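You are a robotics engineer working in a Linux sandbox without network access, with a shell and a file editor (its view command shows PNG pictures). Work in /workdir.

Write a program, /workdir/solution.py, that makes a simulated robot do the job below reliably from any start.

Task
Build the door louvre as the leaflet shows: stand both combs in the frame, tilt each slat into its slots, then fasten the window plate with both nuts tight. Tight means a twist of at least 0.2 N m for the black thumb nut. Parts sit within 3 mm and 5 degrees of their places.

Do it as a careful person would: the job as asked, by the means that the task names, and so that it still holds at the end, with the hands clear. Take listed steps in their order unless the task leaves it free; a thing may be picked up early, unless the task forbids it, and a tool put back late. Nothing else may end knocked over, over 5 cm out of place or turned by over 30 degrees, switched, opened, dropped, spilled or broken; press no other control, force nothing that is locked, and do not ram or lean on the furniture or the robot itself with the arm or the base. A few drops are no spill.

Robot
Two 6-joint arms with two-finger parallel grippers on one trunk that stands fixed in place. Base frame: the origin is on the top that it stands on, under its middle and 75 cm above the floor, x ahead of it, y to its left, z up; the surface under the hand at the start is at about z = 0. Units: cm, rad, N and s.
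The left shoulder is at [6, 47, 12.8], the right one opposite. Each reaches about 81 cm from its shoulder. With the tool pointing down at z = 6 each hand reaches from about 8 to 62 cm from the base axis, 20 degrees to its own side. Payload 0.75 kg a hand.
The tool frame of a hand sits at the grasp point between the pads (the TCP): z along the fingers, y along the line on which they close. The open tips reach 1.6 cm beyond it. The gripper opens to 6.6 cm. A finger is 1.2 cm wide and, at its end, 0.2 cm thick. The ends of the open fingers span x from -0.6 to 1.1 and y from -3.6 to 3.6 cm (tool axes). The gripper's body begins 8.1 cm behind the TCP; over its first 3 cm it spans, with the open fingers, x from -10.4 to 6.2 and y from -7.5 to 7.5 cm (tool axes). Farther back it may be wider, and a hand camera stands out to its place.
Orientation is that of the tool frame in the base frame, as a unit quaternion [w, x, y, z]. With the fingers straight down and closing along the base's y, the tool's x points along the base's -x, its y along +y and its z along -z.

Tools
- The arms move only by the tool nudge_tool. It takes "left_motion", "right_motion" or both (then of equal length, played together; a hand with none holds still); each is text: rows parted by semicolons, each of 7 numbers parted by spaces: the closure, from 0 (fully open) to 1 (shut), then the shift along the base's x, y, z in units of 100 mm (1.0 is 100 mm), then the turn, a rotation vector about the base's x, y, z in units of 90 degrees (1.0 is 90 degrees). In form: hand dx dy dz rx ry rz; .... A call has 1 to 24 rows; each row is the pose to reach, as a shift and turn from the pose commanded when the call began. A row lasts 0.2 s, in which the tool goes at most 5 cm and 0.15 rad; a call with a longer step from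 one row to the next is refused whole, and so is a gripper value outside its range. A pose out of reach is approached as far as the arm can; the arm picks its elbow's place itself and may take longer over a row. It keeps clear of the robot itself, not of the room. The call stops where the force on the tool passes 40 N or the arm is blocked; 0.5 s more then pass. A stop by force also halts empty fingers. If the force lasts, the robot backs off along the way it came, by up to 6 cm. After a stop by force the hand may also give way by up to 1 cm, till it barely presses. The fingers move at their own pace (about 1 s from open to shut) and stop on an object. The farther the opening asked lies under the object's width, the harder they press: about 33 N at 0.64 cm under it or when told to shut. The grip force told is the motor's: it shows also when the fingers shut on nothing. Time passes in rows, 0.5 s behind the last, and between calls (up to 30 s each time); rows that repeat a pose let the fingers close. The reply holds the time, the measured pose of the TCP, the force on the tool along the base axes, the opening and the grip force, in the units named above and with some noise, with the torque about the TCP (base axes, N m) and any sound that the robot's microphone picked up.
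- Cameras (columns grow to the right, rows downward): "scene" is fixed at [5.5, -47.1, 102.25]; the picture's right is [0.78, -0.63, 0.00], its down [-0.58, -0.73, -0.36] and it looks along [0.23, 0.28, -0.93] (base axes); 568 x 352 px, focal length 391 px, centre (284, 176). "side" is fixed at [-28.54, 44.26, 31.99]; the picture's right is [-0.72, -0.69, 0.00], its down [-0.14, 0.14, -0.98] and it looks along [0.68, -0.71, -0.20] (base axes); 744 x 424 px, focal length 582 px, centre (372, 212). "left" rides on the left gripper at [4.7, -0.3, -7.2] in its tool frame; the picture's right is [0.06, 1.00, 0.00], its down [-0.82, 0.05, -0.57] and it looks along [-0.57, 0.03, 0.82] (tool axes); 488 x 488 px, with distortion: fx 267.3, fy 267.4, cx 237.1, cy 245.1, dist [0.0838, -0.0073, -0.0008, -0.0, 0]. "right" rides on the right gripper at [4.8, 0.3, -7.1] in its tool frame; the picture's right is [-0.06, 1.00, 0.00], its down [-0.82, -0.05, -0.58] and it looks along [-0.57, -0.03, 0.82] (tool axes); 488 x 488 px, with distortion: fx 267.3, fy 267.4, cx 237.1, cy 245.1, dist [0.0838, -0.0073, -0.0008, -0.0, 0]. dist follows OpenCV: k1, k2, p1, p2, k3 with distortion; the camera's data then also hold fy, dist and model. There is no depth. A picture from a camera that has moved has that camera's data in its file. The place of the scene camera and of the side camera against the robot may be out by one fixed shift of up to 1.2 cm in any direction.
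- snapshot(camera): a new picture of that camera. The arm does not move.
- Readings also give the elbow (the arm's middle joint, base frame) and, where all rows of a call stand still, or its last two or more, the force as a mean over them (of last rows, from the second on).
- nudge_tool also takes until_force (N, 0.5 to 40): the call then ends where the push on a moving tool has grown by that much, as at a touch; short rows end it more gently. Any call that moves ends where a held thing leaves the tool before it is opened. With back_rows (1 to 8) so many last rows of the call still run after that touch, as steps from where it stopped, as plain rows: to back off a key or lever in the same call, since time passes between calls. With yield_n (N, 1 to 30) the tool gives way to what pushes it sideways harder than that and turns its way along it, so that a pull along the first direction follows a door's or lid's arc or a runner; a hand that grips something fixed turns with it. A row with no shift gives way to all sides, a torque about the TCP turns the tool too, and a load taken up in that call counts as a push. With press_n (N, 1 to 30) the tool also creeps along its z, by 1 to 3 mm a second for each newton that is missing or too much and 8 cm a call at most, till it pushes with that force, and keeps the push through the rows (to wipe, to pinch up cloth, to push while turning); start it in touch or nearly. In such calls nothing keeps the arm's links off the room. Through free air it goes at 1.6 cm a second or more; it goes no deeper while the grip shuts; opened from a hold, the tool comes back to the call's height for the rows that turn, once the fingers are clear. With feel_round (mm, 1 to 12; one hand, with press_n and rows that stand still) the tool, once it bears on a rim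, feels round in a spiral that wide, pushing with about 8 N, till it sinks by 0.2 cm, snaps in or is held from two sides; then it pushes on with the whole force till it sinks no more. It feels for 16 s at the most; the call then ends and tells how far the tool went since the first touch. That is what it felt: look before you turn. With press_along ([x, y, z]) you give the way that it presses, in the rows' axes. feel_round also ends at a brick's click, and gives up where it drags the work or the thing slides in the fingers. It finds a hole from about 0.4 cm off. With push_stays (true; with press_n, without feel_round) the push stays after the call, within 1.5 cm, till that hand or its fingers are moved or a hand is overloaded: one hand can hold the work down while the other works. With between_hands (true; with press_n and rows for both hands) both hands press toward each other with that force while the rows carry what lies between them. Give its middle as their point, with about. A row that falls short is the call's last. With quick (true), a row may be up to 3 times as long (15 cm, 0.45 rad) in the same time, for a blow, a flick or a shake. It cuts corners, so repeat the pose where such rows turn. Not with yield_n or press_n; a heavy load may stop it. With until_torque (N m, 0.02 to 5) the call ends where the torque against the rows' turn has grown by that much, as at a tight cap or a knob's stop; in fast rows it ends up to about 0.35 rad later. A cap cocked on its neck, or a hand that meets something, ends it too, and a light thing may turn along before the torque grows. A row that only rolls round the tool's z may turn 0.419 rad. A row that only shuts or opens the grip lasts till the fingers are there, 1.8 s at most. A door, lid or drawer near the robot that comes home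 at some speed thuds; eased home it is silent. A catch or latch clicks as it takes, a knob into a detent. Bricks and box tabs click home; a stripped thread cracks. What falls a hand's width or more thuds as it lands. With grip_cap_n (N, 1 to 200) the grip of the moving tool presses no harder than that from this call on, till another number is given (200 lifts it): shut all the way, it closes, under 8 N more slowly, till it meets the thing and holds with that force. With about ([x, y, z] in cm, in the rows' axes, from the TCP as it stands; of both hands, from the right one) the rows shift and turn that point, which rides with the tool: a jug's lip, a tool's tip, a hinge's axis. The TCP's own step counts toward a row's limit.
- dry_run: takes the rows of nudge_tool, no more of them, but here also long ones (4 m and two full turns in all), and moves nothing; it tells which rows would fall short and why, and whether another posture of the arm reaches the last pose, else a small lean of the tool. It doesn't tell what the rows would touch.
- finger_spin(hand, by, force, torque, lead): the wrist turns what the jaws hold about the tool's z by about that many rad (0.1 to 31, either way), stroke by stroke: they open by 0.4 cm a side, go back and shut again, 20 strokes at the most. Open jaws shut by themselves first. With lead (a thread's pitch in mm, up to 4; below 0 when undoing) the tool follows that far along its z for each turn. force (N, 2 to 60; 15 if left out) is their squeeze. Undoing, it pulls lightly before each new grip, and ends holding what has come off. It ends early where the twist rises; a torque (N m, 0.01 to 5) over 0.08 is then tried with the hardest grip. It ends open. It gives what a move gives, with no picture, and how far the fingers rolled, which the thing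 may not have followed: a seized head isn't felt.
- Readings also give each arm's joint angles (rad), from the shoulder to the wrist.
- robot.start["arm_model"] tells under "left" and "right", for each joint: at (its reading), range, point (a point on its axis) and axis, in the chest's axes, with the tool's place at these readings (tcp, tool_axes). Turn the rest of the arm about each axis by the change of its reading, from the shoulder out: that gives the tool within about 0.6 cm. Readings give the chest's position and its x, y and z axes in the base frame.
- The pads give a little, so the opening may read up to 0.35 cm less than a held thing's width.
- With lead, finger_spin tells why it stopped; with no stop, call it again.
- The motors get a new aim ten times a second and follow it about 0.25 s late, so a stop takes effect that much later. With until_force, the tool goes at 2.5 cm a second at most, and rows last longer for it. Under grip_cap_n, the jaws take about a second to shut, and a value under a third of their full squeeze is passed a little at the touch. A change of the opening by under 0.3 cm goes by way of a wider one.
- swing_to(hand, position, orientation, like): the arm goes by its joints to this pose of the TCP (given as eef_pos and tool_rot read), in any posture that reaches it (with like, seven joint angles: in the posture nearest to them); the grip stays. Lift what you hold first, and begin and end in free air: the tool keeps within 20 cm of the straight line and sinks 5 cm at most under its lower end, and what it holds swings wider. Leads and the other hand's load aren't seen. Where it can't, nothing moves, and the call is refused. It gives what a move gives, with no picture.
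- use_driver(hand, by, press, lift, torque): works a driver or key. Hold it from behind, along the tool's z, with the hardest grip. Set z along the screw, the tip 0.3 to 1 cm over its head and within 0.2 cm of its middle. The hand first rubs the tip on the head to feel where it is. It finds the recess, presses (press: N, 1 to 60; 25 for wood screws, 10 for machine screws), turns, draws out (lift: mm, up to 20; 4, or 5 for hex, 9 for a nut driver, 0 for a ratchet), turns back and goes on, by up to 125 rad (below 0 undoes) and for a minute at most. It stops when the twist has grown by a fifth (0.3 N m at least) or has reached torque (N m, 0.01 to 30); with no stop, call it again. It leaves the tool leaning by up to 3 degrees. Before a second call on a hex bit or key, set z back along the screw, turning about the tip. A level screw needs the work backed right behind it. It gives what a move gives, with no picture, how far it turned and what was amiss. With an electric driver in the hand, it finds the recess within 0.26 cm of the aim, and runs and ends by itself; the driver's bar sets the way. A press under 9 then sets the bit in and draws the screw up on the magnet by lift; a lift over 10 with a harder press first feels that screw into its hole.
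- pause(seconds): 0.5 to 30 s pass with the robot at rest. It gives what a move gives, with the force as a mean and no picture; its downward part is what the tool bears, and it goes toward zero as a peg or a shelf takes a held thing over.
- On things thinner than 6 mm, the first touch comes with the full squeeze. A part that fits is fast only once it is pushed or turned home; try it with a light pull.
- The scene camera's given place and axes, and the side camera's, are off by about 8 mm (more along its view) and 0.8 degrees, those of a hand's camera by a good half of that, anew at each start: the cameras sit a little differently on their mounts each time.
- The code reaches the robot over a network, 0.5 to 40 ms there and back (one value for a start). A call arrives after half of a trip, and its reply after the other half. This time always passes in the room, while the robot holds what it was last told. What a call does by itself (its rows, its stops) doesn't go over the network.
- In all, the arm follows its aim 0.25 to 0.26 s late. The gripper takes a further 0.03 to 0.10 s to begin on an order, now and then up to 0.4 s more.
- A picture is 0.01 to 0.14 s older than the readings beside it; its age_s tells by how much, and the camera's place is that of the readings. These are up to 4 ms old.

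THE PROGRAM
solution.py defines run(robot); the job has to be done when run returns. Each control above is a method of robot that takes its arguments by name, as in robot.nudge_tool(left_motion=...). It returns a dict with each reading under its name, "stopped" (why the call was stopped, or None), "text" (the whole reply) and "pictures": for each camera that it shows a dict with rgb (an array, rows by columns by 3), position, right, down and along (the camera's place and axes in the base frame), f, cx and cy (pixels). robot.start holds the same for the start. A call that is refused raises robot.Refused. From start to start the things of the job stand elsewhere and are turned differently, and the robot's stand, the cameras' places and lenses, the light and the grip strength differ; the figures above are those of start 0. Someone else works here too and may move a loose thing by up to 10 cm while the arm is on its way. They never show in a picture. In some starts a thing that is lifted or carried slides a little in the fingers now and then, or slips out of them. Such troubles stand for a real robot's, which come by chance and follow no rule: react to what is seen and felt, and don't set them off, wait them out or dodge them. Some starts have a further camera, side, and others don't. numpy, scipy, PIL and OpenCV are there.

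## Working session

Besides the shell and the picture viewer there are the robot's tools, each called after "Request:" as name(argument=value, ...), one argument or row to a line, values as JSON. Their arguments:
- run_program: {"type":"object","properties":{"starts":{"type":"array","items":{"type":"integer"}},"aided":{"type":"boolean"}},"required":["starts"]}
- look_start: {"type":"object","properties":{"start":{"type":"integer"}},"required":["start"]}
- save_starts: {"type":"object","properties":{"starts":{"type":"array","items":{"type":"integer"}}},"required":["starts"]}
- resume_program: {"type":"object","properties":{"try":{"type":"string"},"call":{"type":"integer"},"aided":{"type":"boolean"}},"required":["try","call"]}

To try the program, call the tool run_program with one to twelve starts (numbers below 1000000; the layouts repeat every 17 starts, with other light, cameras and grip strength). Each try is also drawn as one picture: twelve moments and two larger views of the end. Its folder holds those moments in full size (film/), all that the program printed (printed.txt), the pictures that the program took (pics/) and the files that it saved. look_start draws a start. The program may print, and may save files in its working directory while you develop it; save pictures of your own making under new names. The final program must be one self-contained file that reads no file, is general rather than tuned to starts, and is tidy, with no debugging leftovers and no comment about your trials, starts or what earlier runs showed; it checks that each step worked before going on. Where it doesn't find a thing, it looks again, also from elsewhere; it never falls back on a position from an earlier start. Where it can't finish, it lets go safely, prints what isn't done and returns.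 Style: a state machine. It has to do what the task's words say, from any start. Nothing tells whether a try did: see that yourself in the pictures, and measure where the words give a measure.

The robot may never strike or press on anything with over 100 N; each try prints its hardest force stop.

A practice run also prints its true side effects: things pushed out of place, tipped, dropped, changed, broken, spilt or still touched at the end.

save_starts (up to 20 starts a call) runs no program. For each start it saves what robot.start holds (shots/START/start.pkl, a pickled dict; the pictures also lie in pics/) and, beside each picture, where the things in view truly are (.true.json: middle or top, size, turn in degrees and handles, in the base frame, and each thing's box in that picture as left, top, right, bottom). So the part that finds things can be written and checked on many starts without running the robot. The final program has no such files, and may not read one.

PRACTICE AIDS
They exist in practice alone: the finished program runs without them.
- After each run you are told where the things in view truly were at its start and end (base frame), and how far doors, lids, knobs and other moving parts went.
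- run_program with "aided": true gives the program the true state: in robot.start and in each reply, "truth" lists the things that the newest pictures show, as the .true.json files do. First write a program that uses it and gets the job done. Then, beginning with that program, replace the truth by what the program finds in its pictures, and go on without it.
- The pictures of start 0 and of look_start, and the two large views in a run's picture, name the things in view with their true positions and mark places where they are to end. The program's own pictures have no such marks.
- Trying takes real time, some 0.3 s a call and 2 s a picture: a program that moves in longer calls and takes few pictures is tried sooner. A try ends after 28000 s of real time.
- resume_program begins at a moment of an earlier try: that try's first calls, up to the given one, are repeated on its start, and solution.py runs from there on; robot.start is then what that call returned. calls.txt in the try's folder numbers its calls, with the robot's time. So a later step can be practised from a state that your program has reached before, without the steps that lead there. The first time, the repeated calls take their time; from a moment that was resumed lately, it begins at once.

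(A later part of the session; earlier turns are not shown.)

```bash
cd /workdir; cat src/60_job.py
```

```text
# ---------------------------------------------------------------------------------------------
# The job
# ---------------------------------------------------------------------------------------------

class Job:
    """The state machine. Each state does one thing, checks it and returns the next state.

    locate > survey > choose > [search] > pick > ... > check > done > choose ... > finish
        comb, slat: [relay] > hand_over > gauge > stand or slot > slide_home
        plate:      lay
        nut:        [set_down > pick] > thread > tighten > check > regrip > tighten ...
    A state that fails raises Trouble, which leads to recover, and in the end to give_up.
    """

    PATIENCE, TORQUE = 10, 0.35

    def __init__(self, robot):
        self.robot, self.body = robot, Body(robot)
        self.left, self.right = self.body.arms
        self.bench = Bench(robot, self.body)
        self.steps = ([(COMB, seat) for seat in COMB_SEATS] + [(SLAT, seat) for seat in SLAT_SEATS]
                      + [(PLATE, PLATE_SEAT)] + [(NUT, seat) for seat in NUT_SEATS])
        self.part, self.lost_at, self.mistakes = None, None, []
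        self.setbacks, self.rounds, self.tight = 0, 0, False

    def run(self, state):
        while state and self.setbacks < self.PATIENCE + 3:
            try:
                state = state()
            except (Trouble, self.robot.Refused) as trouble:
                print("Setback in %s: %s" % (state.__name__, trouble))
                self.setbacks += 1
                remedy = getattr(trouble, "remedy", None) or self.recover
                state = remedy if self.setbacks < self.PATIENCE else self.give_up
        left = [NAMES[shape] for shape, _ in self.steps]
        print("Not done: " + ", ".join("%d x %s" % (left.count(name), name) for name in dict.fromkeys(left))
              if left else "The louvre is built and both nuts are tight.")

    # What the states share -----------------------------------------------------------------

    @property
    def seat(self):
        return self.bench.frame.pose @ self.steps[0][1]

    @property
    def blade(self):
        return BLADES[self.part.shape]

    @staticmethod
    def best(options, lack):
        """The cheapest of (cost, ...) options."""
        option = min(options, key=lambda option: option[0], default=None)
        if option is None:
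            raise Trouble(lack)
        return option[1:]

    def swing(self, path, pose):
        return path.swing(pose, self.bench.terrain())

    def aside(self, arm, y):
        """The path that takes an arm clear of work at this y."""
        y = max(20, y + 26) if arm is self.left else min(-30, y - 26)
        return self.swing(arm.path().fingers(arm.OPEN), shift(27, y, 18) @ DOWN)

    def go(self, arm, pose):
        """Takes one arm to the pose and the other out of its way."""
        path = arm.path() if arm.load else arm.path().fingers(arm.OPEN)
        self.body.move(self.swing(path, pose), self.aside(self.body.other(arm), pose[1, 3]))

    def squeeze(self, arm, width):
        self.body.grip(arm, 0)
        if not self.holds(arm, width):
            raise Trouble("the fingers did not close on the part")
        self.part.give_to(arm)

    @staticmethod
    def holds(arm, width):
        return max(width - 0.45, 0.03) < arm.width < width + 0.2

    def sight(self, view, cov, share=0.7):
        """Measures how the part sits in the fingers."""
        if not self.bench.update(view, self.part, cov, share, 20):
            raise Trouble("the part does not show in the fingers")

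    def flip_for(self, nominal):
        """The flip of the held part in which its grip is most like the nominal one."""
        return max(FLIPS[self.part.shape], key=lambda flip: np.trace((self.part.grip @ flip @ nominal)[:3, :3]))

    def lose(self, how):
        """Forgets where the part is, so that it will be searched for."""
        self.part.give_to(None)
        self.lost_at, self.part.pose = self.part.pose[:3, 3], None
        return Trouble(how)

    # States: finding things ----------------------------------------------------------------

    def locate(self):
        """Finds the kitting board; if need be with the hands out of the way, or from the side."""
        pictures = self.robot.start["pictures"]
        view = View(pictures["scene"])
        if self.setbacks:
            self.body.move(*(self.swing(arm.path(), shift(30, y, 26) @ DOWN) for arm, y in zip(self.body.arms, (50, -72))))
            view = self.bench.picture("side" if "side" in pictures and self.setbacks % 3 == 0 else "scene")
        board = find_board(view)
        if board is None:
            raise Trouble("the kitting board does not show")
        self.bench.lay_out(board)
        return self.survey

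    def survey(self):
        """Calibrates both arms on a round of looks at the board."""
        bench, arms = self.bench, self.body.arms
        mounted, looks = dict.fromkeys(arms, False), dict.fromkeys(arms, 0)
        for arm in arms:
            arm.calibration = Calibration(arm.linkage, arm.calibration.nominal_mount)
        for poses in (None, (shift(-6, 32, 12), shift(0, -2, 14) @ rx(-30)),
                      (shift(-9, 25, 14) @ rx(-45), shift(-2, -6, 14) @ rx(35)),
                      (shift(-6, 36, 14) @ rz(-40), shift(0, 0, 14) @ rz(-90))):
            if poses:
                self.body.move(*(self.swing(arm.path(), bench.board.pose @ pose @ DOWN) for arm, pose in zip(arms, poses)))
            for arm in arms:
                view = bench.picture(arm.side)
                mounted[arm] = mounted[arm] or bench.learn_mount(arm, view)
                looks[arm] += bench.look(arm, view).calibrated
        if min(looks.values()) < 2:
            raise Trouble("the hand cameras do not show the kit where the fixed camera does")
        self.setbacks = 0
        return self.choose

    def choose(self):
        """Takes up the leaflet's next step, with the nearest part that suits it."""
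        if not self.steps:
            return self.finish
        loose = [part for part in self.bench.parts if part.shape is self.steps[0][0] and part.seat is None]
        self.part = min(loose, key=lambda part: np.inf if part.pose is None else distance(part.pose, self.seat))
        self.lost_at = carry(self.bench.board.pose, (-15, 8, 0))
        return self.search if self.part.pose is None else self.pick

    def viewpoints(self, spot):
        """The ways for a hand's camera to look down on a spot, as (cost, arm, pose)."""
        terrain, hand = self.bench.terrain(), hand_points(Arm.OPEN)
        for arm, yaw, lean in itertools.product(self.body.arms, (0, -35, 35), (15, 0, -15, -30, -45)):
            pose = shift(*spot[:2], 2) @ rz(yaw + 15 * ((self.setbacks + 1) % 3 - 1)) @ ry(lean) @ DOWN @ shift(z=-16)
            cloud = carry(pose, hand)
            if arm.margin(pose) > 0.05 and terrain.clearance(cloud) > 2 and not crowding(cloud):
                yield (arm is self.left) + abs(yaw) / 50 + abs(lean) / 40 - 4 * min(arm.margin(pose), 0.3), arm, pose

    def find(self, view):
        """Finds the part in the picture, where it was if it shows there, and notes the other nut if that shows too."""
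        part, bench = self.part, self.bench
        found = [pose for pose in Finder(bench, view, part).find()
                 if sum(distance(pose, mistake) < 1.5 for mistake in self.mistakes) < 2]
        near = [pose for pose in found if part.pose is not None and distance(pose, part.pose) < 2.5]
        if not near and part.pose is not None and bench.update(view, part, spread(0.25, 3), 0.77):
            near = [part.pose]
        if not near + found:
            return False
        part.pose, part.on_rest = (near + found)[0], False
        for other in bench.parts:
            if other.shape is part.shape is NUT and other.pose is None:
                other.pose = next((pose for pose in found if distance(pose, part.pose) > 2.2), None)
        return True

    def search(self):
        """Looks for the part where it was last, then farther and farther from there."""
        spots = carry(self.bench.board.pose, list(itertools.product((-19, -4, 11), range(-44, 45, 22), (0,))))
        for spot in [self.lost_at, *sorted(spots, key=lambda spot: np.linalg.norm(spot - self.lost_at))]:
            options = list(self.viewpoints(spot))
            if options:
                arm, pose = self.best(options, "")
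                self.go(arm, pose)
                if self.find(self.bench.look(arm)):
                    return self.pick
        self.mistakes, self.setbacks = [], self.setbacks + 1
        raise Trouble("the %s is nowhere to be seen" % NAMES[self.part.shape])

    # States: taking a part and putting it down ---------------------------------------------

    def picks(self):
        """The ways to take the part as it lies, as (cost, arm, pose)."""
        shape, terrain = self.part.shape, self.bench.terrain(self.part, spare=0.2)
        hand = hand_points(WIDTHS[shape] + 1.2)
        sag = 0.12 * (TIP[2] - hand[:, 2:]) * EZ
        for arm in self.body.arms:
            for cost, grip in pick_grips(shape, arm.side):
                pose = self.part.pose @ grip
                room = terrain.clearance(carry(pose, hand) - sag) - 0.3 * (shape is NUT) if pose[2, 2] < -0.5 else 0
                if room > 0:
                    depth = min(DEPTHS[shape], room + 0.1)
                    pose = pose @ shift(z=depth)
                    margin = arm.margin(pose, pose @ shift(z=-6), shift(z=2) @ pose @ shift(z=-4))
                    cost += 1.5 * max(crowding(carry(pose @ shift(z=-back), hand)) for back in (0, 6))
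                    if margin > 0:
                        yield cost - depth - 4 * min(margin, 0.2) - 0.05 * margin + 0.05 * pose[0, 0], arm, pose

    def pick(self):
        """Looks at the part from close by and, once it lies as expected, takes it."""
        part, bench = self.part, self.bench
        for _ in range(4):
            if part.shape is NUT and np.linalg.norm(gap(part.pose, self.seat)[:2]) < 0.6:
                return self.check
            arm, pose = self.best(self.picks(), "no hand can take the part as it lies")
            self.go(arm, pose @ shift(z=-6))
            before, view = part.pose, bench.look(arm)
            resting = part.on_rest and bench.update(view, part, spread((0.3, 0.3, 0.03), (0.3, 0.3, 3)), 0.8)
            if not resting and not self.find(view):
                self.mistakes.append(before)
                raise self.lose("the part is not where it was")
            if part.shape is NUT:
                part.pose = part.pose @ turn(EZ * rotvec(inv(part.pose) @ before)[2])
            else:
                part.pose = max((part.pose @ flip for flip in (HALF_TURNS if part.shape is not COMB else [shift()])),
                                key=lambda pose: np.trace((inv(before) @ pose)[:3, :3]))
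            if np.linalg.norm(gap(before, part.pose) * (1, 1, 1, 7, 7, 7)) < 1:
                break
        pose, width = part.pose @ inv(before) @ pose, WIDTHS[part.shape]
        path = arm.path().fingers(width + 1.3).line(pose @ shift(z=-2.5))
        if part.shape is NUT:
            self.body.approach(path, pose, pose[:3, 2], 0.15)
        else:
            self.body.push(path.line(pose, 1.0))
        self.squeeze(arm, width)
        self.body.move(arm.path().by(2 * EZ, 1.0).back(4, 2.0))
        return self.carry_on

    def carry_on(self):
        """Goes on according to which hand holds the part, and how."""
        part, arm = self.part, self.part.holder
        if part.shape is NUT:
            return self.thread if arm is self.right and part.grip[2, 2] < -0.75 else self.set_down
        if part.shape is PLATE:
            return self.lay
        if arm is self.left:
            return self.hand_over
        return self.show if self.holds(arm, self.blade.thickness) else self.relay

    def resting_places(self):
        """The ways to put the held part down on a free, level spot, as (cost, pose of the tool)."""
        part, arm = self.part, self.part.holder
        terrain, points = self.bench.terrain(spare=0.3), carry(part.grip, part.shape.table[:, :3])
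        hand, radius = hand_points(arm.width + 1), np.abs(part.shape.table[:, :2]).max() + 1.7
        ring = np.c_[np.vstack([disc(0, 0, radius * size) for size in (0.3, 0.65, 1)]), np.zeros(48)]
        for spot in carry(self.bench.board.pose, list(itertools.product(range(-20, 8, 3), range(-36, 45, 4), (0,)))):
            heights = terrain.under(spot + ring)
            reach = self.right.margin(shift(*spot[:2], 4) @ DOWN)
            if part.shape is NUT and (np.ptp(heights) > 0.1 or reach < 0.2):
                continue
            for yaw, lean in itertools.product(range(-180, 180, 45), range(-40, 51, 10) if part.shape is NUT else (0,)):
                pose = rz(yaw) @ ry(lean) @ DOWN
                pose = shift(*(spot - (pose @ part.grip)[:3, 3])) @ pose
                pose = shift(z=-terrain.clearance(carry(pose, points))) @ pose
                tilt = np.arccos(np.clip((pose @ part.grip)[2, 2], -1, 1)) * (part.shape is NUT)
                cloud = carry(pose, hand)
                lift = max(0, 0.1 - terrain.clearance(cloud))
                if lift < 0.8 and not crowding(cloud):
                    yield (tilt + lift + 0.3 * np.ptp(heights) + 0.003 * np.linalg.norm(gap(pose, arm.pose) * (1, 1, 1, 5, 5, 5)),
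                           shift(z=lift) @ pose)

    def put_down(self):
        arm = self.part.holder
        options = sorted(self.resting_places(), key=lambda option: option[0])
        pose = next((pose for _, pose in options if arm.margin(pose, shift(z=5) @ pose) > 0.1), None)
        if pose is None:
            raise Trouble("there is no place to put the part down")
        self.go(arm, shift(z=5) @ pose)
        self.body.push(arm.path().line(shift(z=1) @ pose).line(pose, 0.3))
        self.part.give_to(None)
        self.body.grip(arm, arm.width + 1.0)
        self.body.push(arm.path().back(4))

    def set_down(self):
        """Puts down a part that is held the wrong way, a nut upright and within the right hand's reach."""
        self.put_down()
        self.lost_at, self.part.pose = self.part.pose[:3, 3], None
        self.rounds += 1
        if self.rounds > 3:
            raise Trouble("the part keeps lying the wrong way")
        return self.search

    # States: combs and slats ---------------------------------------------------------------

    def stations(self, flip, grips):
        """Where between the hands to hold the blade on edge, for the hands to have these grips."""
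        terrain = self.bench.terrain(spare=0.5)
        for x, y, z, yaw in itertools.product((24, 27, 30), (-15, -12, -9), (13.5, 15.5), (0, -12, 12, -24, 24)):
            pose = shift(x, y, z) @ rz(yaw) @ rx(90)
            tools = [(arm, pose @ grip) for arm, grip in grips]
            margin = min(arm.margin(tool, tool @ shift(z=-6)) for arm, tool in tools)
            room = min(terrain.clearance(carry(tool, hand_points(5))) for _, tool in tools)
            yield (-min(margin, 0.3) - 0.2 * min(room, 1.0) + 0.002 * abs(yaw)
                   + 0.004 * np.linalg.norm(pose[:3, 3] - (27, -12, 13.5)), pose @ inv(flip))

    def meet(self, taker, flip, grip, width, *later):
        """Holds the blade out to the other hand, which stops short of this grip."""
        part, giver = self.part, self.part.holder
        place, = self.best(self.stations(flip, [(giver, inv(part.grip @ flip)), (taker, grip), *later]), "")
        self.body.move(self.swing(giver.path(), place @ inv(part.grip)),
                       self.swing(taker.path().fingers(width + 1.8), place @ flip @ grip @ shift(z=-6.5)))

    def pass_on(self, taker, flip, grip, width, *later):
        """The other hand takes the held blade with this grip."""
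        part, giver = self.part, self.part.holder
        self.meet(taker, flip, grip, width, *later)
        if giver.width > 1:
            self.sight(self.bench.look(giver), spread((0.7, 0.1, 0.4), (4, 7, 2)))
        self.bench.update(self.bench.look(taker), part, spread(0.1, 0.5))
        pose = part.pose @ flip @ grip
        self.body.approach(taker.path().line(pose @ shift(z=-3), 2.0), pose, pose[:3, 2], 0.25)
        self.squeeze(taker, width)
        self.body.grip(giver, giver.width + 1.7)
        self.body.move(giver.path().back(2.5, 1.25).fingers(giver.OPEN).back(3 if giver is self.left else 6, 2.0))

    def relay(self):
        """The left hand takes the blade by its edges."""
        flip = self.flip_for(DOWN if self.right.width > 1 else self.blade.pinched)
        self.pass_on(self.left, flip, self.blade.held, WIDTHS[self.part.shape], (self.right, self.blade.pinched))
        return self.hand_over

    def hand_over(self):
        """The right hand pinches the blade."""
        self.pass_on(self.right, self.flip_for(self.blade.held), self.blade.pinched, self.blade.thickness)
        return self.gauge

    def show(self):
        """Brings the pinched blade before the left camera again."""
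        self.meet(self.left, self.flip_for(self.blade.pinched), self.blade.held, self.left.OPEN)
        return self.gauge

    def level_in_pinch(self):
        """Between the pads a blade can only lie in their middle plane."""
        grip = self.part.grip
        normal = EY * np.sign(grip[1, 2])
        self.part.grip = axes(grip[:3, 0] * (1, 0, 1), grip[:3, 1] * (1, 0, 1), normal, grip[:3, 3] * (1, 0, 1))

    def gauge(self):
        """The left camera measures how the blade sits in the pinch."""
        self.sight(self.bench.look(self.left), spread((0.5, 0.5, 0.2), (2, 2, 6)))
        self.level_in_pinch()
        nominal = self.blade.pinched
        off = gap(nominal @ shift(*TIP), inv(self.part.grip @ self.flip_for(nominal)) @ shift(*TIP))
        if abs(off[0]) > 0.8 or abs(off[1]) > 0.35 + 0.5 * (self.part.shape is COMB) or abs(off[5]) > 10 * DEG:
            raise Trouble("the part sits askew in the pinch", self.relay)
        return self.stand if self.part.shape is COMB else self.slot

    def tool_for(self, offset):
        """The right tool's pose with the blade at this offset from its seat."""
        if self.part.shape is COMB:
            return self.seat @ offset @ inv(self.part.grip)
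        pinched = inv(self.part.grip @ self.flip_for(self.blade.pinched))
        flip = max(HALF_TURNS[:2], key=lambda flip: self.right.margin(self.seat @ flip @ pinched))
        return self.seat @ offset @ flip @ pinched

    def back_out(self, how):
        self.body.push(self.right.path().line(self.tool_for(shift(y=self.blade.entry + 2)), 0.7))
        return Trouble(how)

    def take_aim(self):
        """The right camera sees the frame, and the pinched blade edge on."""
        view = self.bench.follow_frame(self.bench.look(self.right))
        self.bench.update(view, self.part, spread((0.02, 0.02, 0.06), (0.2, 0.4, 0.1)), 0.5, 15)
        return 0.12 * ((self.setbacks + 1) % 3 - 1)

    def stand(self):
        """Starts the comb in its grooves: the left end first and against its back, then the right end."""
        part, arm, body, bench, entry = self.part, self.right, self.body, self.bench, self.blade.entry
        corner = shift(-COMB_HALF[0], -COMB_HALF[1])

        def tool(along, out, aside, tilt):
            return self.tool_for(shift(along, out, aside) @ corner @ rz(tilt) @ inv(corner))

        def watch():
            seen = bench.update(bench.look(self.left), part, spread((0.2, 0.3, 0.1), (0.5, 0.5, 3)))
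            self.level_in_pinch()
            return seen

        lookout = shift(*self.seat[:2, 3] - (7.75, -21), 8.2) @ rz(-45) @ ry(-25) @ DOWN
        body.move(self.swing(arm.path(), tool(0, entry + 4, 0, 0)).line(tool(0.2, entry + 1.3, 0, 2.5)),
                  self.swing(self.left.path().by(6 * EY, 3.0), lookout))
        watch()
        aside = self.take_aim()
        body.approach(arm.path(), tool(0.2, entry + 0.3, aside, 2.5), -EZ, 0.12)
        body.push(arm.path().line(tool(0.2, entry - 0.8, aside, 2.5), 0.3).line(tool(-0.15, entry - 0.8, aside, 2.5), 0.12)
                  .wait().line(tool(-0.12, entry - 0.85, aside, 1.2), 0.1).line(tool(-0.1, entry - 0.9, aside, 0), 0.1)
                  .line(tool(0, entry - 1.3, 0, 0), 0.2))
        seen, off = watch(), untwist(inv(self.seat) @ part.pose)
        if not seen or off[1] > entry - 0.8 or abs(off[5]) > 1.5 * DEG:
            raise self.back_out("the comb caught on the frame")
        return self.slide_home

    def slot(self):
        """Starts the slat in its slots."""
        arm, body, entry, way = self.right, self.body, self.blade.entry, -self.seat[:3, 1]
        body.move(self.swing(arm.path(), self.tool_for(shift(y=entry + 4))).line(self.tool_for(shift(y=entry + 1.3))),
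                  self.aside(self.left, self.seat[1, 3] + 15))
        aside = self.take_aim()
        body.approach(arm.path(), self.tool_for(shift(0, entry + 0.3, aside)), way, 0.15)
        if body.push(arm.path().line(self.tool_for(shift(0, entry - 1.6, aside)), 0.4)) @ way < -0.5:
            raise self.back_out("the slat caught on the combs")
        return self.slide_home

    def slide_home(self):
        """Slides the blade down as far as the fingers have room, and lets go."""
        part, arm, body, way = self.part, self.right, self.body, -self.seat[:3, 1]
        short = -0.15 if part.shape is COMB else 0.8 if self.steps[0][1] is SLAT_SEATS[0] else 0.25
        if body.push(arm.path().line(self.tool_for(shift(y=short)), 0.5), until_force=14) @ way < -0.5:
            raise self.back_out("the part did not slide home")
        part.give_to(None)
        body.grip(arm, self.blade.thickness + 0.55)
        body.push(arm.path().by(-3.5 * way, 1.0).by(-2 * way, 2.0))
        return self.check

    def repinch(self):
        """Pinches a blade that stands short of its seat."""
        arm, blade = self.right, self.blade
        pose = max((self.part.pose @ flip @ blade.pinched for flip in HALF_TURNS[:2]), key=arm.margin)
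        self.go(arm, pose @ shift(z=-5))
        self.body.approach(arm.path().fingers(blade.thickness + 0.7).wait(4), pose @ shift(z=-1.3), pose[:3, 2], 0.15)
        self.body.push(arm.path().line(pose, 0.4))
        self.squeeze(arm, blade.thickness)
        self.level_in_pinch()
        return self.slide_home

    # States: the plate and the nuts --------------------------------------------------------

    def settle(self, seated, top, bottom):
        """Lowers the held part over the studs' tops, feeling round; gives how high above its seat it stays."""
        arm = self.right
        self.body.approach(arm.path(), shift(z=top + 0.3) @ seated, -EZ, 0.15)
        path = arm.path().line(shift(z=top - 0.15) @ seated, 0.25)
        for row in range(22):
            path.to(shift(*(0.04 + 0.012 * row) * rz(45 * row)[:2, 0], top - 0.15 - 0.005 * row) @ seated)
        self.body.push(path)
        self.body.push(arm.path().line(shift(z=bottom) @ seated, 0.25))
        return arm.miss(seated)[2]

    def release(self):
        self.part.give_to(None)
        self.body.grip(self.right, WIDTHS[self.part.shape] + 1.0)
        self.body.push(self.right.path().by(3 * EZ, 1.0))

    def lay(self):
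        """Lays the plate over the studs."""
        part, arm = self.part, self.right
        part.grip = part.grip @ self.flip_for(BAR_GRIP)
        for height, cov in ((6, spread((0.5, 0.1, 0.3), (2, 5, 1))), (2.6, spread((0.1, 0.1, 0.15), (1, 1.5, 0.5)))):
            self.go(arm, shift(z=height) @ self.seat @ inv(part.grip))
            self.sight(self.bench.follow_frame(self.bench.look(arm)), cov)
        if self.settle(self.seat @ inv(part.grip), 1.25, 0) > 0.42:
            self.body.push(arm.path().by(3 * EZ, 0.7))
            raise Trouble("the plate did not go over the studs")
        self.release()
        return self.check

    def thread(self):
        """Puts the nut on its stud, down to where the thread begins, and lets go."""
        part, arm = self.part, self.right
        axis = unit(part.grip[:3, 2] * (1, 0, 1))
        part.grip = axes(np.cross(EY, axis), EY, axis, part.grip[:3, 3] * (1, 0, 1))
        terrain, hand = self.bench.terrain(), hand_points(arm.width)

        def room(seat):
            pose = shift(z=1.5) @ seat @ inv(part.grip)
            return min(arm.margin(pose), 0.25) + min(terrain.clearance(carry(pose, hand)), 0)

        seat = max((shift(*self.seat[:3, 3]) @ rz(yaw) for yaw in sorted(range(-150, 181, 30), key=abs)), key=room)
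        self.go(arm, shift(z=3) @ seat @ inv(part.grip))
        view = self.bench.follow_frame(self.bench.look(arm))
        self.sight(view, spread((0.25, 0.1, 0.25), (1.5, 10, 0.01)), 0.55)
        if part.grip[2, 2] > -0.7:
            raise Trouble("the nut sits askew in the fingers", self.set_down)
        seat[:3, 3] = self.seat[:3, 3]
        if self.settle(seat @ inv(part.grip), 1.1, THREADED - 0.45) > THREADED + 0.27:
            self.body.push(arm.path().by(2.5 * EZ, 0.7))
            raise Trouble("the nut did not go over the stud")
        self.release()
        self.rounds, self.tight = 0, False
        return self.check

    def regrip(self):
        """Centres the fingers on the nut again."""
        arm, pose = self.right, self.part.pose @ wheel_grip(0.3)
        pose = shift(*self.seat[:2, 3], pose[2, 3]) @ DOWN
        self.body.approach(self.swing(arm.path().fingers(WIDTHS[NUT] + 1.0), pose @ shift(z=-2.5)), pose, -EZ, 0.15)
        self.body.grip(arm, 0)
        if not self.holds(arm, WIDTHS[NUT]):
            raise Trouble("the fingers did not close on the nut")
        return self.tighten

    def tighten(self):
        """Runs the nut down for one round of strokes; one that was tight too high up is eased first."""
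        arm = self.right
        if self.tight:
            self.body.spin(arm, -2 * np.pi)
        self.tight = self.body.spin(arm, 31, torque=self.TORQUE)
        self.body.push(arm.path().fingers(max(arm.width, WIDTHS[NUT] + 1.0)).wait(3).by(3 * EZ, 1.0))
        self.rounds += 1
        if self.rounds > 7:
            raise Trouble("the nut does not come tight", self.check)
        return self.check

    # States: checking, recovering and ending -----------------------------------------------

    def check(self):
        """Looks whether the part is in its seat, or on the way there; if need be from a second side."""
        part, arm, bench, shape = self.part, self.right, self.bench, self.part.shape
        for back, aside in ((5, 4 * (shape is SLAT)), (8, 9)):
            self.go(arm, shift(*self.seat[:2, 3] - (back, aside), 16) @ DOWN)
            view = bench.follow_frame(bench.look(arm))
            fits = [bench.measure(view, part, cov, self.seat @ offset) for offset, cov in near_seat(shape)]
            fit = max(fits, key=lambda fit: fit.share * (fit.matched.sum() >= 25))
            if fit.good(0.65, 25):
                break
        else:
            part.pose = self.seat
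            raise self.lose("the part is not in its seat")
        part.pose, off = fit.pose, untwist(inv(self.seat) @ fit.pose)
        if shape is NUT:
            if not self.tight:
                return self.regrip
            home = off[2] < 0.15
        else:
            home = np.linalg.norm(off[:3]) < 0.25 and np.linalg.norm(off[3:]) < 3 * DEG
        if not home:
            raise Trouble("the part is short of its seat", {NUT: self.regrip, PLATE: self.pick}.get(shape, self.repinch))
        return self.done

    def done(self):
        self.part.pose = self.seat
        self.part.seat = self.steps.pop(0)[1]
        self.setbacks, self.rounds, self.tight, self.mistakes = 0, 0, False, []
        return self.choose

    def free_hands(self):
        """Notes whether the part is still held, and draws back the hands that do not hold it."""
        part = self.part
        if part and part.holder and part.holder.width <= 0.03:
            part.give_to(None)
        for arm in self.body.arms:
            if not arm.load and arm.width < arm.OPEN - 0.3:
                self.body.grip(arm, arm.width + 0.7 if arm.opening < 0.1 else arm.width)
                self.body.push(arm.path().back(5))

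    def recover(self):
        """Takes stock after a setback and picks the state to go on with."""
        part, was_held = self.part, self.part and self.part.holder
        self.free_hands()
        if part is None:
            return self.locate
        if part.holder:
            widths = (WIDTHS[part.shape], self.blade.thickness) if part.shape in BLADES else (WIDTHS[part.shape],)
            sound = any(self.holds(part.holder, width) for width in widths) and self.setbacks % 5
            return self.carry_on if sound else self.set_down
        if part.pose is None:
            return self.search
        if distance(part.pose, self.seat) < 4:
            return self.check
        if was_held or self.setbacks > 1:
            self.lose("")
            return self.search
        part.on_rest = False
        return self.pick

    def give_up(self):
        """Puts down what is held."""
        self.free_hands()
        if self.part and self.part.holder:
            self.put_down()
        return self.finish

    def finish(self):
        """Takes both hands clear of the work."""
        self.body.move(self.aside(self.left, 0), self.aside(self.right, -24))


def run(robot):
    job = Job(robot)
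    job.run(job.locate)
```

```bash
cd /workdir; cat src/10_shapes.py src/12_kit.py src/50_grips.py
```

```text
# ---------------------------------------------------------------------------------------------
# The shapes of the kit
# ---------------------------------------------------------------------------------------------

class Shape:
    """A rigid body as points along its edges, and as prisms that hide what lies behind them."""

    CELL = 0.04

    def __init__(self, blue=False):
        self.blue = blue
        self.table = np.zeros((0, 16))
        self.prisms = []

    def edge(self, a, b, face=(0, 0, 0), other=(0, 0, 0), twin=(0, 0, 0), crease=True, step=0.3):
        """Adds an edge between two faces; twin leads to a parallel edge close beside it."""
        a, b = np.asarray(a, float), np.asarray(b, float)
        count = max(1, int(np.linalg.norm(b - a) / step))
        points = a + (np.arange(count)[:, None] + 0.5) / count * (b - a)
        rest = np.r_[unit(b - a), face, other, twin, float(crease)]
        self.table = np.vstack([self.table, np.c_[points, np.tile(rest, (count, 1))]])

    def prism(self, loops, low, high, pose=np.eye(4), step=0.3, foot=True, edges=True):
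        """Adds an outline (anticlockwise, holes clockwise) drawn out from low to high along z."""
        loops = [np.asarray(loop, float) for loop in loops]
        rot, thin = pose[:3, :3], high - low < 0.45
        for loop in loops if edges else []:
            along = unit(np.roll(loop, -1, 0) - loop)
            sides = np.c_[along[:, 1], -along[:, 0], 0 * along[:, 0]] @ rot.T
            for i, (a, b) in enumerate(zip(loop, np.roll(loop, -1, 0))):
                for z, sign in ((high, 1), (low, -1))[:2 if foot else 1]:
                    up = rot[:, 2] * sign
                    self.edge(carry(pose, [*a, z]), carry(pose, [*b, z]), up, sides[i],
                              up * (low - high) * thin, step=step)
                bend = along[i - 1, 0] * along[i, 1] - along[i - 1, 1] * along[i, 0]
                if not thin and bend > 0.1:
                    self.edge(carry(pose, [*a, low]), carry(pose, [*a, high]), sides[i - 1],
                              sides[i], crease=bend > 0.7, step=step)
        least, most = np.r_[loops[0].min(0), low], np.r_[loops[0].max(0), high]
        mask = np.zeros(((most - least)[1::-1] / self.CELL + 2).astype(int), np.uint8)
        cv2.fillPoly(mask, [np.round((loop - least[:2]) / self.CELL).astype(np.int32)
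                            for loop in loops], 1)
        mask = cv2.erode(mask, np.ones((3, 3), np.uint8), borderValue=0)
        self.prisms.append((inv(pose), least + [0, 0, 0.02], most - [0, 0, 0.02], mask > 0))

    def hides(self, eye, points):
        """Which of the points cannot be seen from the eye, all in the shape's frame."""
        hidden = np.zeros(len(points), bool)
        for into, least, most, mask in self.prisms:
            origin = carry(into, eye)
            ray = carry(into, points) - origin + 1e-9
            a, b = (least - origin) / ray, (most - origin) / ray
            enter = np.maximum(np.minimum(a, b).max(1), 0)
            leave = np.minimum(np.maximum(a, b).min(1), 0.994)
            hit = np.flatnonzero((enter < leave) & ~hidden)
            part = enter[hit, None] + (leave - enter)[hit, None] * np.linspace(0.05, 0.95, 6)
            cell = (origin[:2] + part[..., None] * ray[hit, None, :2] - least[:2]) / self.CELL
            cell = np.clip(np.round(cell).astype(int), 0, np.array(mask.shape[::-1]) - 1)
            hidden[hit] = mask[cell[..., 1], cell[..., 0]].any(1)
        return hidden


class Terrain:
    """The heights of the bodies that stand on the table, each widened by some room to spare."""

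    CELL, CORNER, SIZE = 0.2, np.array([-20.0, -100.0]), np.array([550, 850])

    def __init__(self, bodies, spare):
        self.heights = np.zeros(self.SIZE[::-1], np.float32)
        blocks = [carry(pose @ inv(into), list(itertools.product(*zip(least, most))))
                  for shape, pose in bodies for into, least, most, _ in shape.prisms]
        for corners in sorted(blocks, key=lambda corners: corners[:, 2].max()):
            cv2.fillConvexPoly(self.heights, cv2.convexHull(self.cells(corners)), float(corners[:, 2].max()))
        size = 2 * int(round(spare / self.CELL)) + 1
        self.heights = cv2.dilate(self.heights, cv2.getStructuringElement(cv2.MORPH_ELLIPSE, (size, size)))

    def cells(self, points):
        return np.clip(np.round((points[..., :2] - self.CORNER) / self.CELL), 0, self.SIZE - 1).astype(np.int32)

    def under(self, points):
        cells = self.cells(points)
        return self.heights[cells[..., 1], cells[..., 0]]

    def clearance(self, points):
        return (points[..., 2] - self.under(points)).min(-1)


def box(x0, x1, y0, y1):
    return [(x0, y0), (x1, y0), (x1, y1), (x0, y1)]


def disc(x, y, radius, corners=16):
    angle = np.arange(corners) * 2 * np.pi / corners
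    return np.c_[x + radius * np.cos(angle), y + radius * np.sin(angle)]


def fourfold(quarter):
    """An outline from its corners in the first quadrant."""
    q = np.array(quarter, float)
    return np.vstack([q, q[::-1] * (-1, 1), -q, q[::-1] * (1, -1)])


# A comb's x runs to the right as the leaflet shows it, its y to the teeth. A slat's x runs along
# it, as does the plate's. The frame's origin is under its middle, with the yellow mark at -x.
COMB_HALF = (11.55, 2.2)
SLOTS, SLOT_PITCH, SLOT_LEAN = 9, 2.15, 50.0
SLOT_FOOT = np.array([-7.51, -0.18])
SLOT_WAY = np.array([-np.cos(SLOT_LEAN * DEG), np.sin(SLOT_LEAN * DEG)])
SLAT_HALF, TAB_HALF = (5.35, 1.8), 1.1
BAR = (4.0, 6.2)
GROOVE, FLOOR, WALL_TOP = 4.75, 0.4, 4.8
STUD, STUD_TOP = 11.8, 6.1
NUT_RADIUS, WHEEL, NUT_FOOT, PITCH_MM, THREADED = 1.29, 1.0, 1.0, 1.0, 0.6
BOARD_HALF, BOARD_TOP = (14.42, 39.95), 1.2

# Where the kitting board holds its parts, from its middle on the table.
COMB_RESTS = [shift(-11.2, 0, 2.85) @ rz(-90), shift(0, -34.5, 2.85)]
SLAT_RESTS = [shift(-5.0, 0, 2.8) @ rz(90)] + [shift(x, 18.0 + 6.2 * row, 2.8)
                                               for row in range(4) for x in (-6.4, 7.4)]
PLATE_REST = shift(0, -22.8, 2.8)
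FRAME_REST = shift(6.2, 0, BOARD_TOP)

# Where they belong in the frame, in the leaflet's order.
COMB_SEATS = [shift(x, 0, 2.6) @ axes(-EY, EZ, -EX) for x in (GROOVE, -GROOVE)]
SLAT_SEATS = [shift(0, 8.22 - SLOT_PITCH * slot, 3.26) @ rx(SLOT_LEAN) for slot in range(SLOTS)]
PLATE_SEAT = shift(z=WALL_TOP + 0.1) @ rz(90)
NUT_SEATS = [shift(0, y, WALL_TOP + 0.2 + NUT_FOOT) for y in (STUD, -STUD)]


def make_comb():
    length, height = COMB_HALF
    side = np.array([SLOT_WAY[1], -SLOT_WAY[0]]) * 0.16

    def rim(start, y):
        return start + SLOT_WAY * (y - start[1]) / SLOT_WAY[1]

    loop = [(-length, 0.4 - height), (0.3 - length, -height), (length - 0.3, -height),
            (length, 0.4 - height), (length, height)]
    for slot in reversed(range(SLOTS)):
        foot = SLOT_FOOT + (slot * SLOT_PITCH, 0)
        right, left = foot + side, foot - side
        loop += [rim(right, height) + (0.14, 0), rim(right, height - 0.3), right,
                 left, rim(left, height - 0.51), rim(left, height) - (0.38, 0)]
    comb = Shape(blue=True)
    comb.prism([loop + [(-length, height)]], -0.15, 0.15)
    return comb


def make_slat():
    slat = Shape()
    slat.prism([fourfold([(5.35, 0.9), (5.15, 1.1), (4.5, 1.1), (4.5, 1.4), (4.1, 1.8)])],
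               -0.1, 0.1, step=0.2)
    return slat


def make_plate():
    plate = Shape()
    rim = fourfold([(13.1, 3.0), (12.7, 3.4), (12.4, 3.4), (12.4, 4.8), (11.0, 4.8), (11.0, 5.6), (10.4, 6.2)])
    holes = [disc(x, 0, 0.35)[::-1] for x in (-STUD, STUD)]
    plate.prism([rim, box(-10, 10, -BAR[0], BAR[0])[::-1]] + holes, -0.1, 0.1)
    return plate


def make_frame():
    frame = Shape()
    frame.prism([box(-7, 7, -13.1, 13.1), box(-4.2, 4.2, -10.4, 10.4)[::-1]], 0, FLOOR, foot=False, step=0.4)
    mark = box(-6.8, -5.5, -4, 4)
    for a, b in zip(mark, mark[1:] + mark[:1]):
        frame.edge([*a, FLOOR], [*b, FLOOR], EZ, EZ)
    half, inner, outer = 6.2, 10.8, 12.8
    top = [(-half, inner)]
    for x in (-GROOVE, GROOVE):
        top += [(x - 0.38, inner), (x - 0.38, 11.6), (x + 0.38, 11.6), (x + 0.38, inner)]
    top += [(half, inner), (half, outer), (-half, outer)]
    for end in (rz(0), rz(180)):
        def edge(*vectors):
            frame.edge(*carry(end, vectors), step=0.25)

        for a, b in zip(top, top[1:] + top[:1]):
            edge([*a, WALL_TOP], [*b, WALL_TOP], EZ, unit([b[1] - a[1], a[0] - b[0], 0]))
        for s in (-1, 1):
            edge([s * half, inner, FLOOR], [s * half, inner, WALL_TOP], s * EX, -EY)
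            edge([s * half, outer, FLOOR], [s * half, outer, WALL_TOP], s * EX, EY)
            for x in (s * 0.19 - GROOVE, s * 0.19 + GROOVE):
                edge([x, inner, 1.0], [x, inner, WALL_TOP - 0.45], -EY, -s * EX)
        frame.prism([box(-half, half, inner, outer)], FLOOR, WALL_TOP, end, edges=False)
        frame.prism([disc(0, STUD, 0.3)], WALL_TOP, STUD_TOP, end, foot=False)
    return frame


def make_nut():
    nut = Shape()
    nut.prism([disc(0, 0, NUT_RADIUS, 32)], -WHEEL / 2, WHEEL / 2, step=0.25)
    nut.prism([disc(0, 0, 0.7, 20)], -NUT_FOOT, -WHEEL / 2, step=0.25)
    bore = disc(0, 0, 0.3, 12)
    for a, b in zip(bore, np.roll(bore, -1, 0)):
        for z, face in ((WHEEL / 2, EZ), (-NUT_FOOT, -EZ)):
            nut.edge([*a, z], [*b, z], face, face)
    return nut


def make_board():
    board = Shape()
    x, y = BOARD_HALF
    board.prism([box(-x, x, -y, y)], 0, BOARD_TOP, step=1.0, foot=False)
    blocks = [(rest, 5.7, 1.2) for rest in COMB_RESTS] + [(rest, 3.0, 0.9) for rest in SLAT_RESTS]
    for rest, x, y in blocks + [(PLATE_REST @ shift(x), 0.6, 6.0) for x in (-6.9, 6.9)]:
        board.prism([box(-x, x, -y, y)], -1.6, -0.16, rest, edges=False)
    return board


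def make_leaflet():
    """The room that the leaflet may take up, leaning back behind the board."""
    leaflet = Shape()
    for back in np.arange(0, 12, 0.5):
        leaflet.prism([box(back + 16, 30, -20, 30)], 0, 2.3 * (back + 0.5), edges=False)
    return leaflet


COMB, SLAT, PLATE, NUT = make_comb(), make_slat(), make_plate(), make_nut()
FRAME, BOARD, LEAFLET = make_frame(), make_board(), make_leaflet()
NAMES = {COMB: "comb", SLAT: "slat", PLATE: "window plate", NUT: "thumb nut"}

# The fingers in the tool's frame: the middle of their tips, and hulls of one from its tip's inner face.
TIP = np.array([0.26, 0, 1.83])
FINGER_HULLS = ([(-0.5, 0, 0), (0.5, 0, 0), (0.5, 0.11, 0), (1.3, 2.15, -4.4), (1.45, 0.6, -5.4),
                 (-3.2, 0.7, -7.2), (-3.2, 2.6, -7.2), (1.4, 2.6, -7.2)],
                [(1.3, 0.5, -5.2), (1.3, 2.4, -5.2), (2.35, 0.55, -6.3), (2.35, 2.6, -6.3), (2.3, 0.55, -7.9),
                 (2.3, 2.6, -7.9), (-3.2, 0.7, -7.2), (-3.2, 2.6, -7.2), (-2, 0.7, -9.6), (-2, 4.5, -9.6)])


def on_finger(points, side, width):
    return (np.array(points, float) + (0, width / 2, 0)) * (1, side, 1) + TIP


def hand_points(width):
    """Points on the fingers, the gripper's body and the wrist."""
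    finger = [(-0.5, 0, 0), (0.5, 0.1, 0), (-1.2, 0.3, -2), (0.9, 1.0, -2), (-2.1, 0.5, -4.4), (1.3, 2.15, -4.4),
              (-3.2, 2.6, -7.2), (2.35, 2.6, -6.5)]
    body = [(x, y, z) for x in np.linspace(-10.4, 6.2, 6) for y in np.linspace(-7.5, 7.5, 5) for z in (-8.1, -11.1)]
    wrist = [(x, y, z) for x in (-3, 5) for y in (-3, 3) for z in (-15, -19)]
    return np.vstack([on_finger(finger, -1, width), on_finger(finger, 1, width), body, wrist])


def finger_edges(width):
    """The edges of both fingers that the hand's camera sees."""
    shape = Shape()
    for side in (-1, 1):
        for a, b, step in (((-0.5, 0, 0), (-1.99, 0.4, -4.0), 0.15), ((0.5, 0.11, 0), (0.96, 1.26, -2.5), 0.1),
                           ((-0.5, 0, 0), (0.5, 0, 0), 0.08)):
            shape.edge(*on_finger([a, b], side, width), -EZ, step=step)
    return shape


def block_fingers(view, mount, width):
    """Marks the pixels that a hand's fingers cover; mount is the camera's pose in that hand's frame."""
    mask = np.zeros_like(view.blocked)
    part = np.linspace(0, 1, 30)[None, :, None]
    for side in (-1, 1):
        for hull in FINGER_HULLS:
            points = carry(inv(mount), on_finger(hull, side, width))
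            if points[:, 2].max() < 1:
                continue
            flat = cv2.convexHull((points[:, :2] / np.maximum(points[:, 2:], 0.3)).astype(np.float32))[:, 0]
            rim = (flat[:, None] * (1 - part) + np.roll(flat, -1, 0)[:, None] * part).reshape(-1, 2)
            cv2.fillPoly(mask, [np.round(view.project(np.c_[rim, np.ones(len(rim))])).astype(np.int32)], 1)
    view.blocked |= cv2.dilate(mask, np.ones((7, 7), np.uint8))



# ---------------------------------------------------------------------------------------------
# Grips: poses of the tool in a part's frame
# ---------------------------------------------------------------------------------------------

def edge_grip(at, depth=0.0, lean=0.0):
    """From the part's +z side, closing across its y, with the fingertips this far past its middle plane."""
    return shift(at) @ ry(lean) @ shift(z=-depth) @ DOWN @ shift(*-TIP)


def pinch(at, height, lean):
    """From the part's +y side, closing on its faces."""
    return shift(at, height) @ rz(lean) @ axes(-EX, -EZ, -EY) @ shift(*-TIP)


def wheel_grip(depth=0.0, lean=0.0):
    """Across a nut's wheel, whose middle then lies on the tool's axis."""
    return ry(lean) @ shift(z=TIP[2] - depth) @ DOWN


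class Blade:
    """How a comb or a slat is handled.

    It is picked by its edges, held on edge by the left hand and pinched by the right one, which
    slides it down its own y into its seat. The grips hold for any of its flips. Entry is how far
    from the seat it first meets the frame or the combs.
    """

    def __init__(self, thickness, picks, hold, pinched, entry):
        self.thickness, self.picks, self.hold, self.pinched, self.entry = thickness, picks, hold, pinched, entry
        self.held = rx(180) @ edge_grip(hold, 1.0)


BLADES = {COMB: Blade(0.3, (0.05, -2.1, -4.25), 4.35, pinch(0, 0.2, 0), 4.4),
          SLAT: Blade(0.2, (-1.0, -3.0), 3.0, pinch(-1.7, 0.95, 15), 3.7)}
BAR_GRIP = shift(0, np.mean(BAR)) @ edge_grip(-0.4)
FLIPS = {COMB: HALF_TURNS[:2], SLAT: HALF_TURNS, PLATE: HALF_TURNS}
WIDTHS = {COMB: 2 * COMB_HALF[1], SLAT: 2 * SLAT_HALF[1], PLATE: BAR[1] - BAR[0], NUT: 2 * NUT_RADIUS}
DEPTHS = {COMB: 1.0, SLAT: 1.0, PLATE: 0.5, NUT: 0.65}


def pick_grips(shape, side):
    """The grips with which a hand may pick a part up, as (cost, grip with the fingertips at its middle)."""
    leans = (0, 12, -12, 24, -24)
    if shape is NUT:
        return [(abs(lean) / 15 + 3 * (side == "left"), rz(yaw) @ wheel_grip(0, lean))
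                for yaw in range(0, 360, 15) for lean in range(-180, 180, 10)]
    if shape is PLATE:
        return [(0, flip @ BAR_GRIP) for flip in FLIPS[shape] if side == "right"]
    if side == "left":
        return [(abs(lean) / 60, flip @ rx(180) @ edge_grip(BLADES[shape].hold, 0, lean))
                for flip in FLIPS[shape] for lean in leans]
    return [(0.5 + abs(lean) / 60 + 0.1 * rank, flip @ edge_grip(at, 0, lean))
            for flip in FLIPS[shape] for rank, at in enumerate(BLADES[shape].picks) for lean in leans]


def near_seat(shape):
    """The ways a part can sit in its seat or short of it, as (offset, covariance)."""
    if shape in BLADES:
        return [(shift(y=out), spread((0.1, 0.4, 0.05), (1, 1, 1 + out))) for out in range(4)]
    if shape is NUT:
        return [(shift(z=out), spread((0.05, 0.05, 0.3), (1, 1, 0.01))) for out in (0, 0.7)]
    perched = [shift(z=0.65) @ ry(3), shift(z=0.65) @ ry(-3), shift(z=1.3)]
    return [(shift(), spread(0.1, 0.5))] + [(offset, spread((0.3, 0.3, 0.2), (3, 1, 2))) for offset in perched]
```

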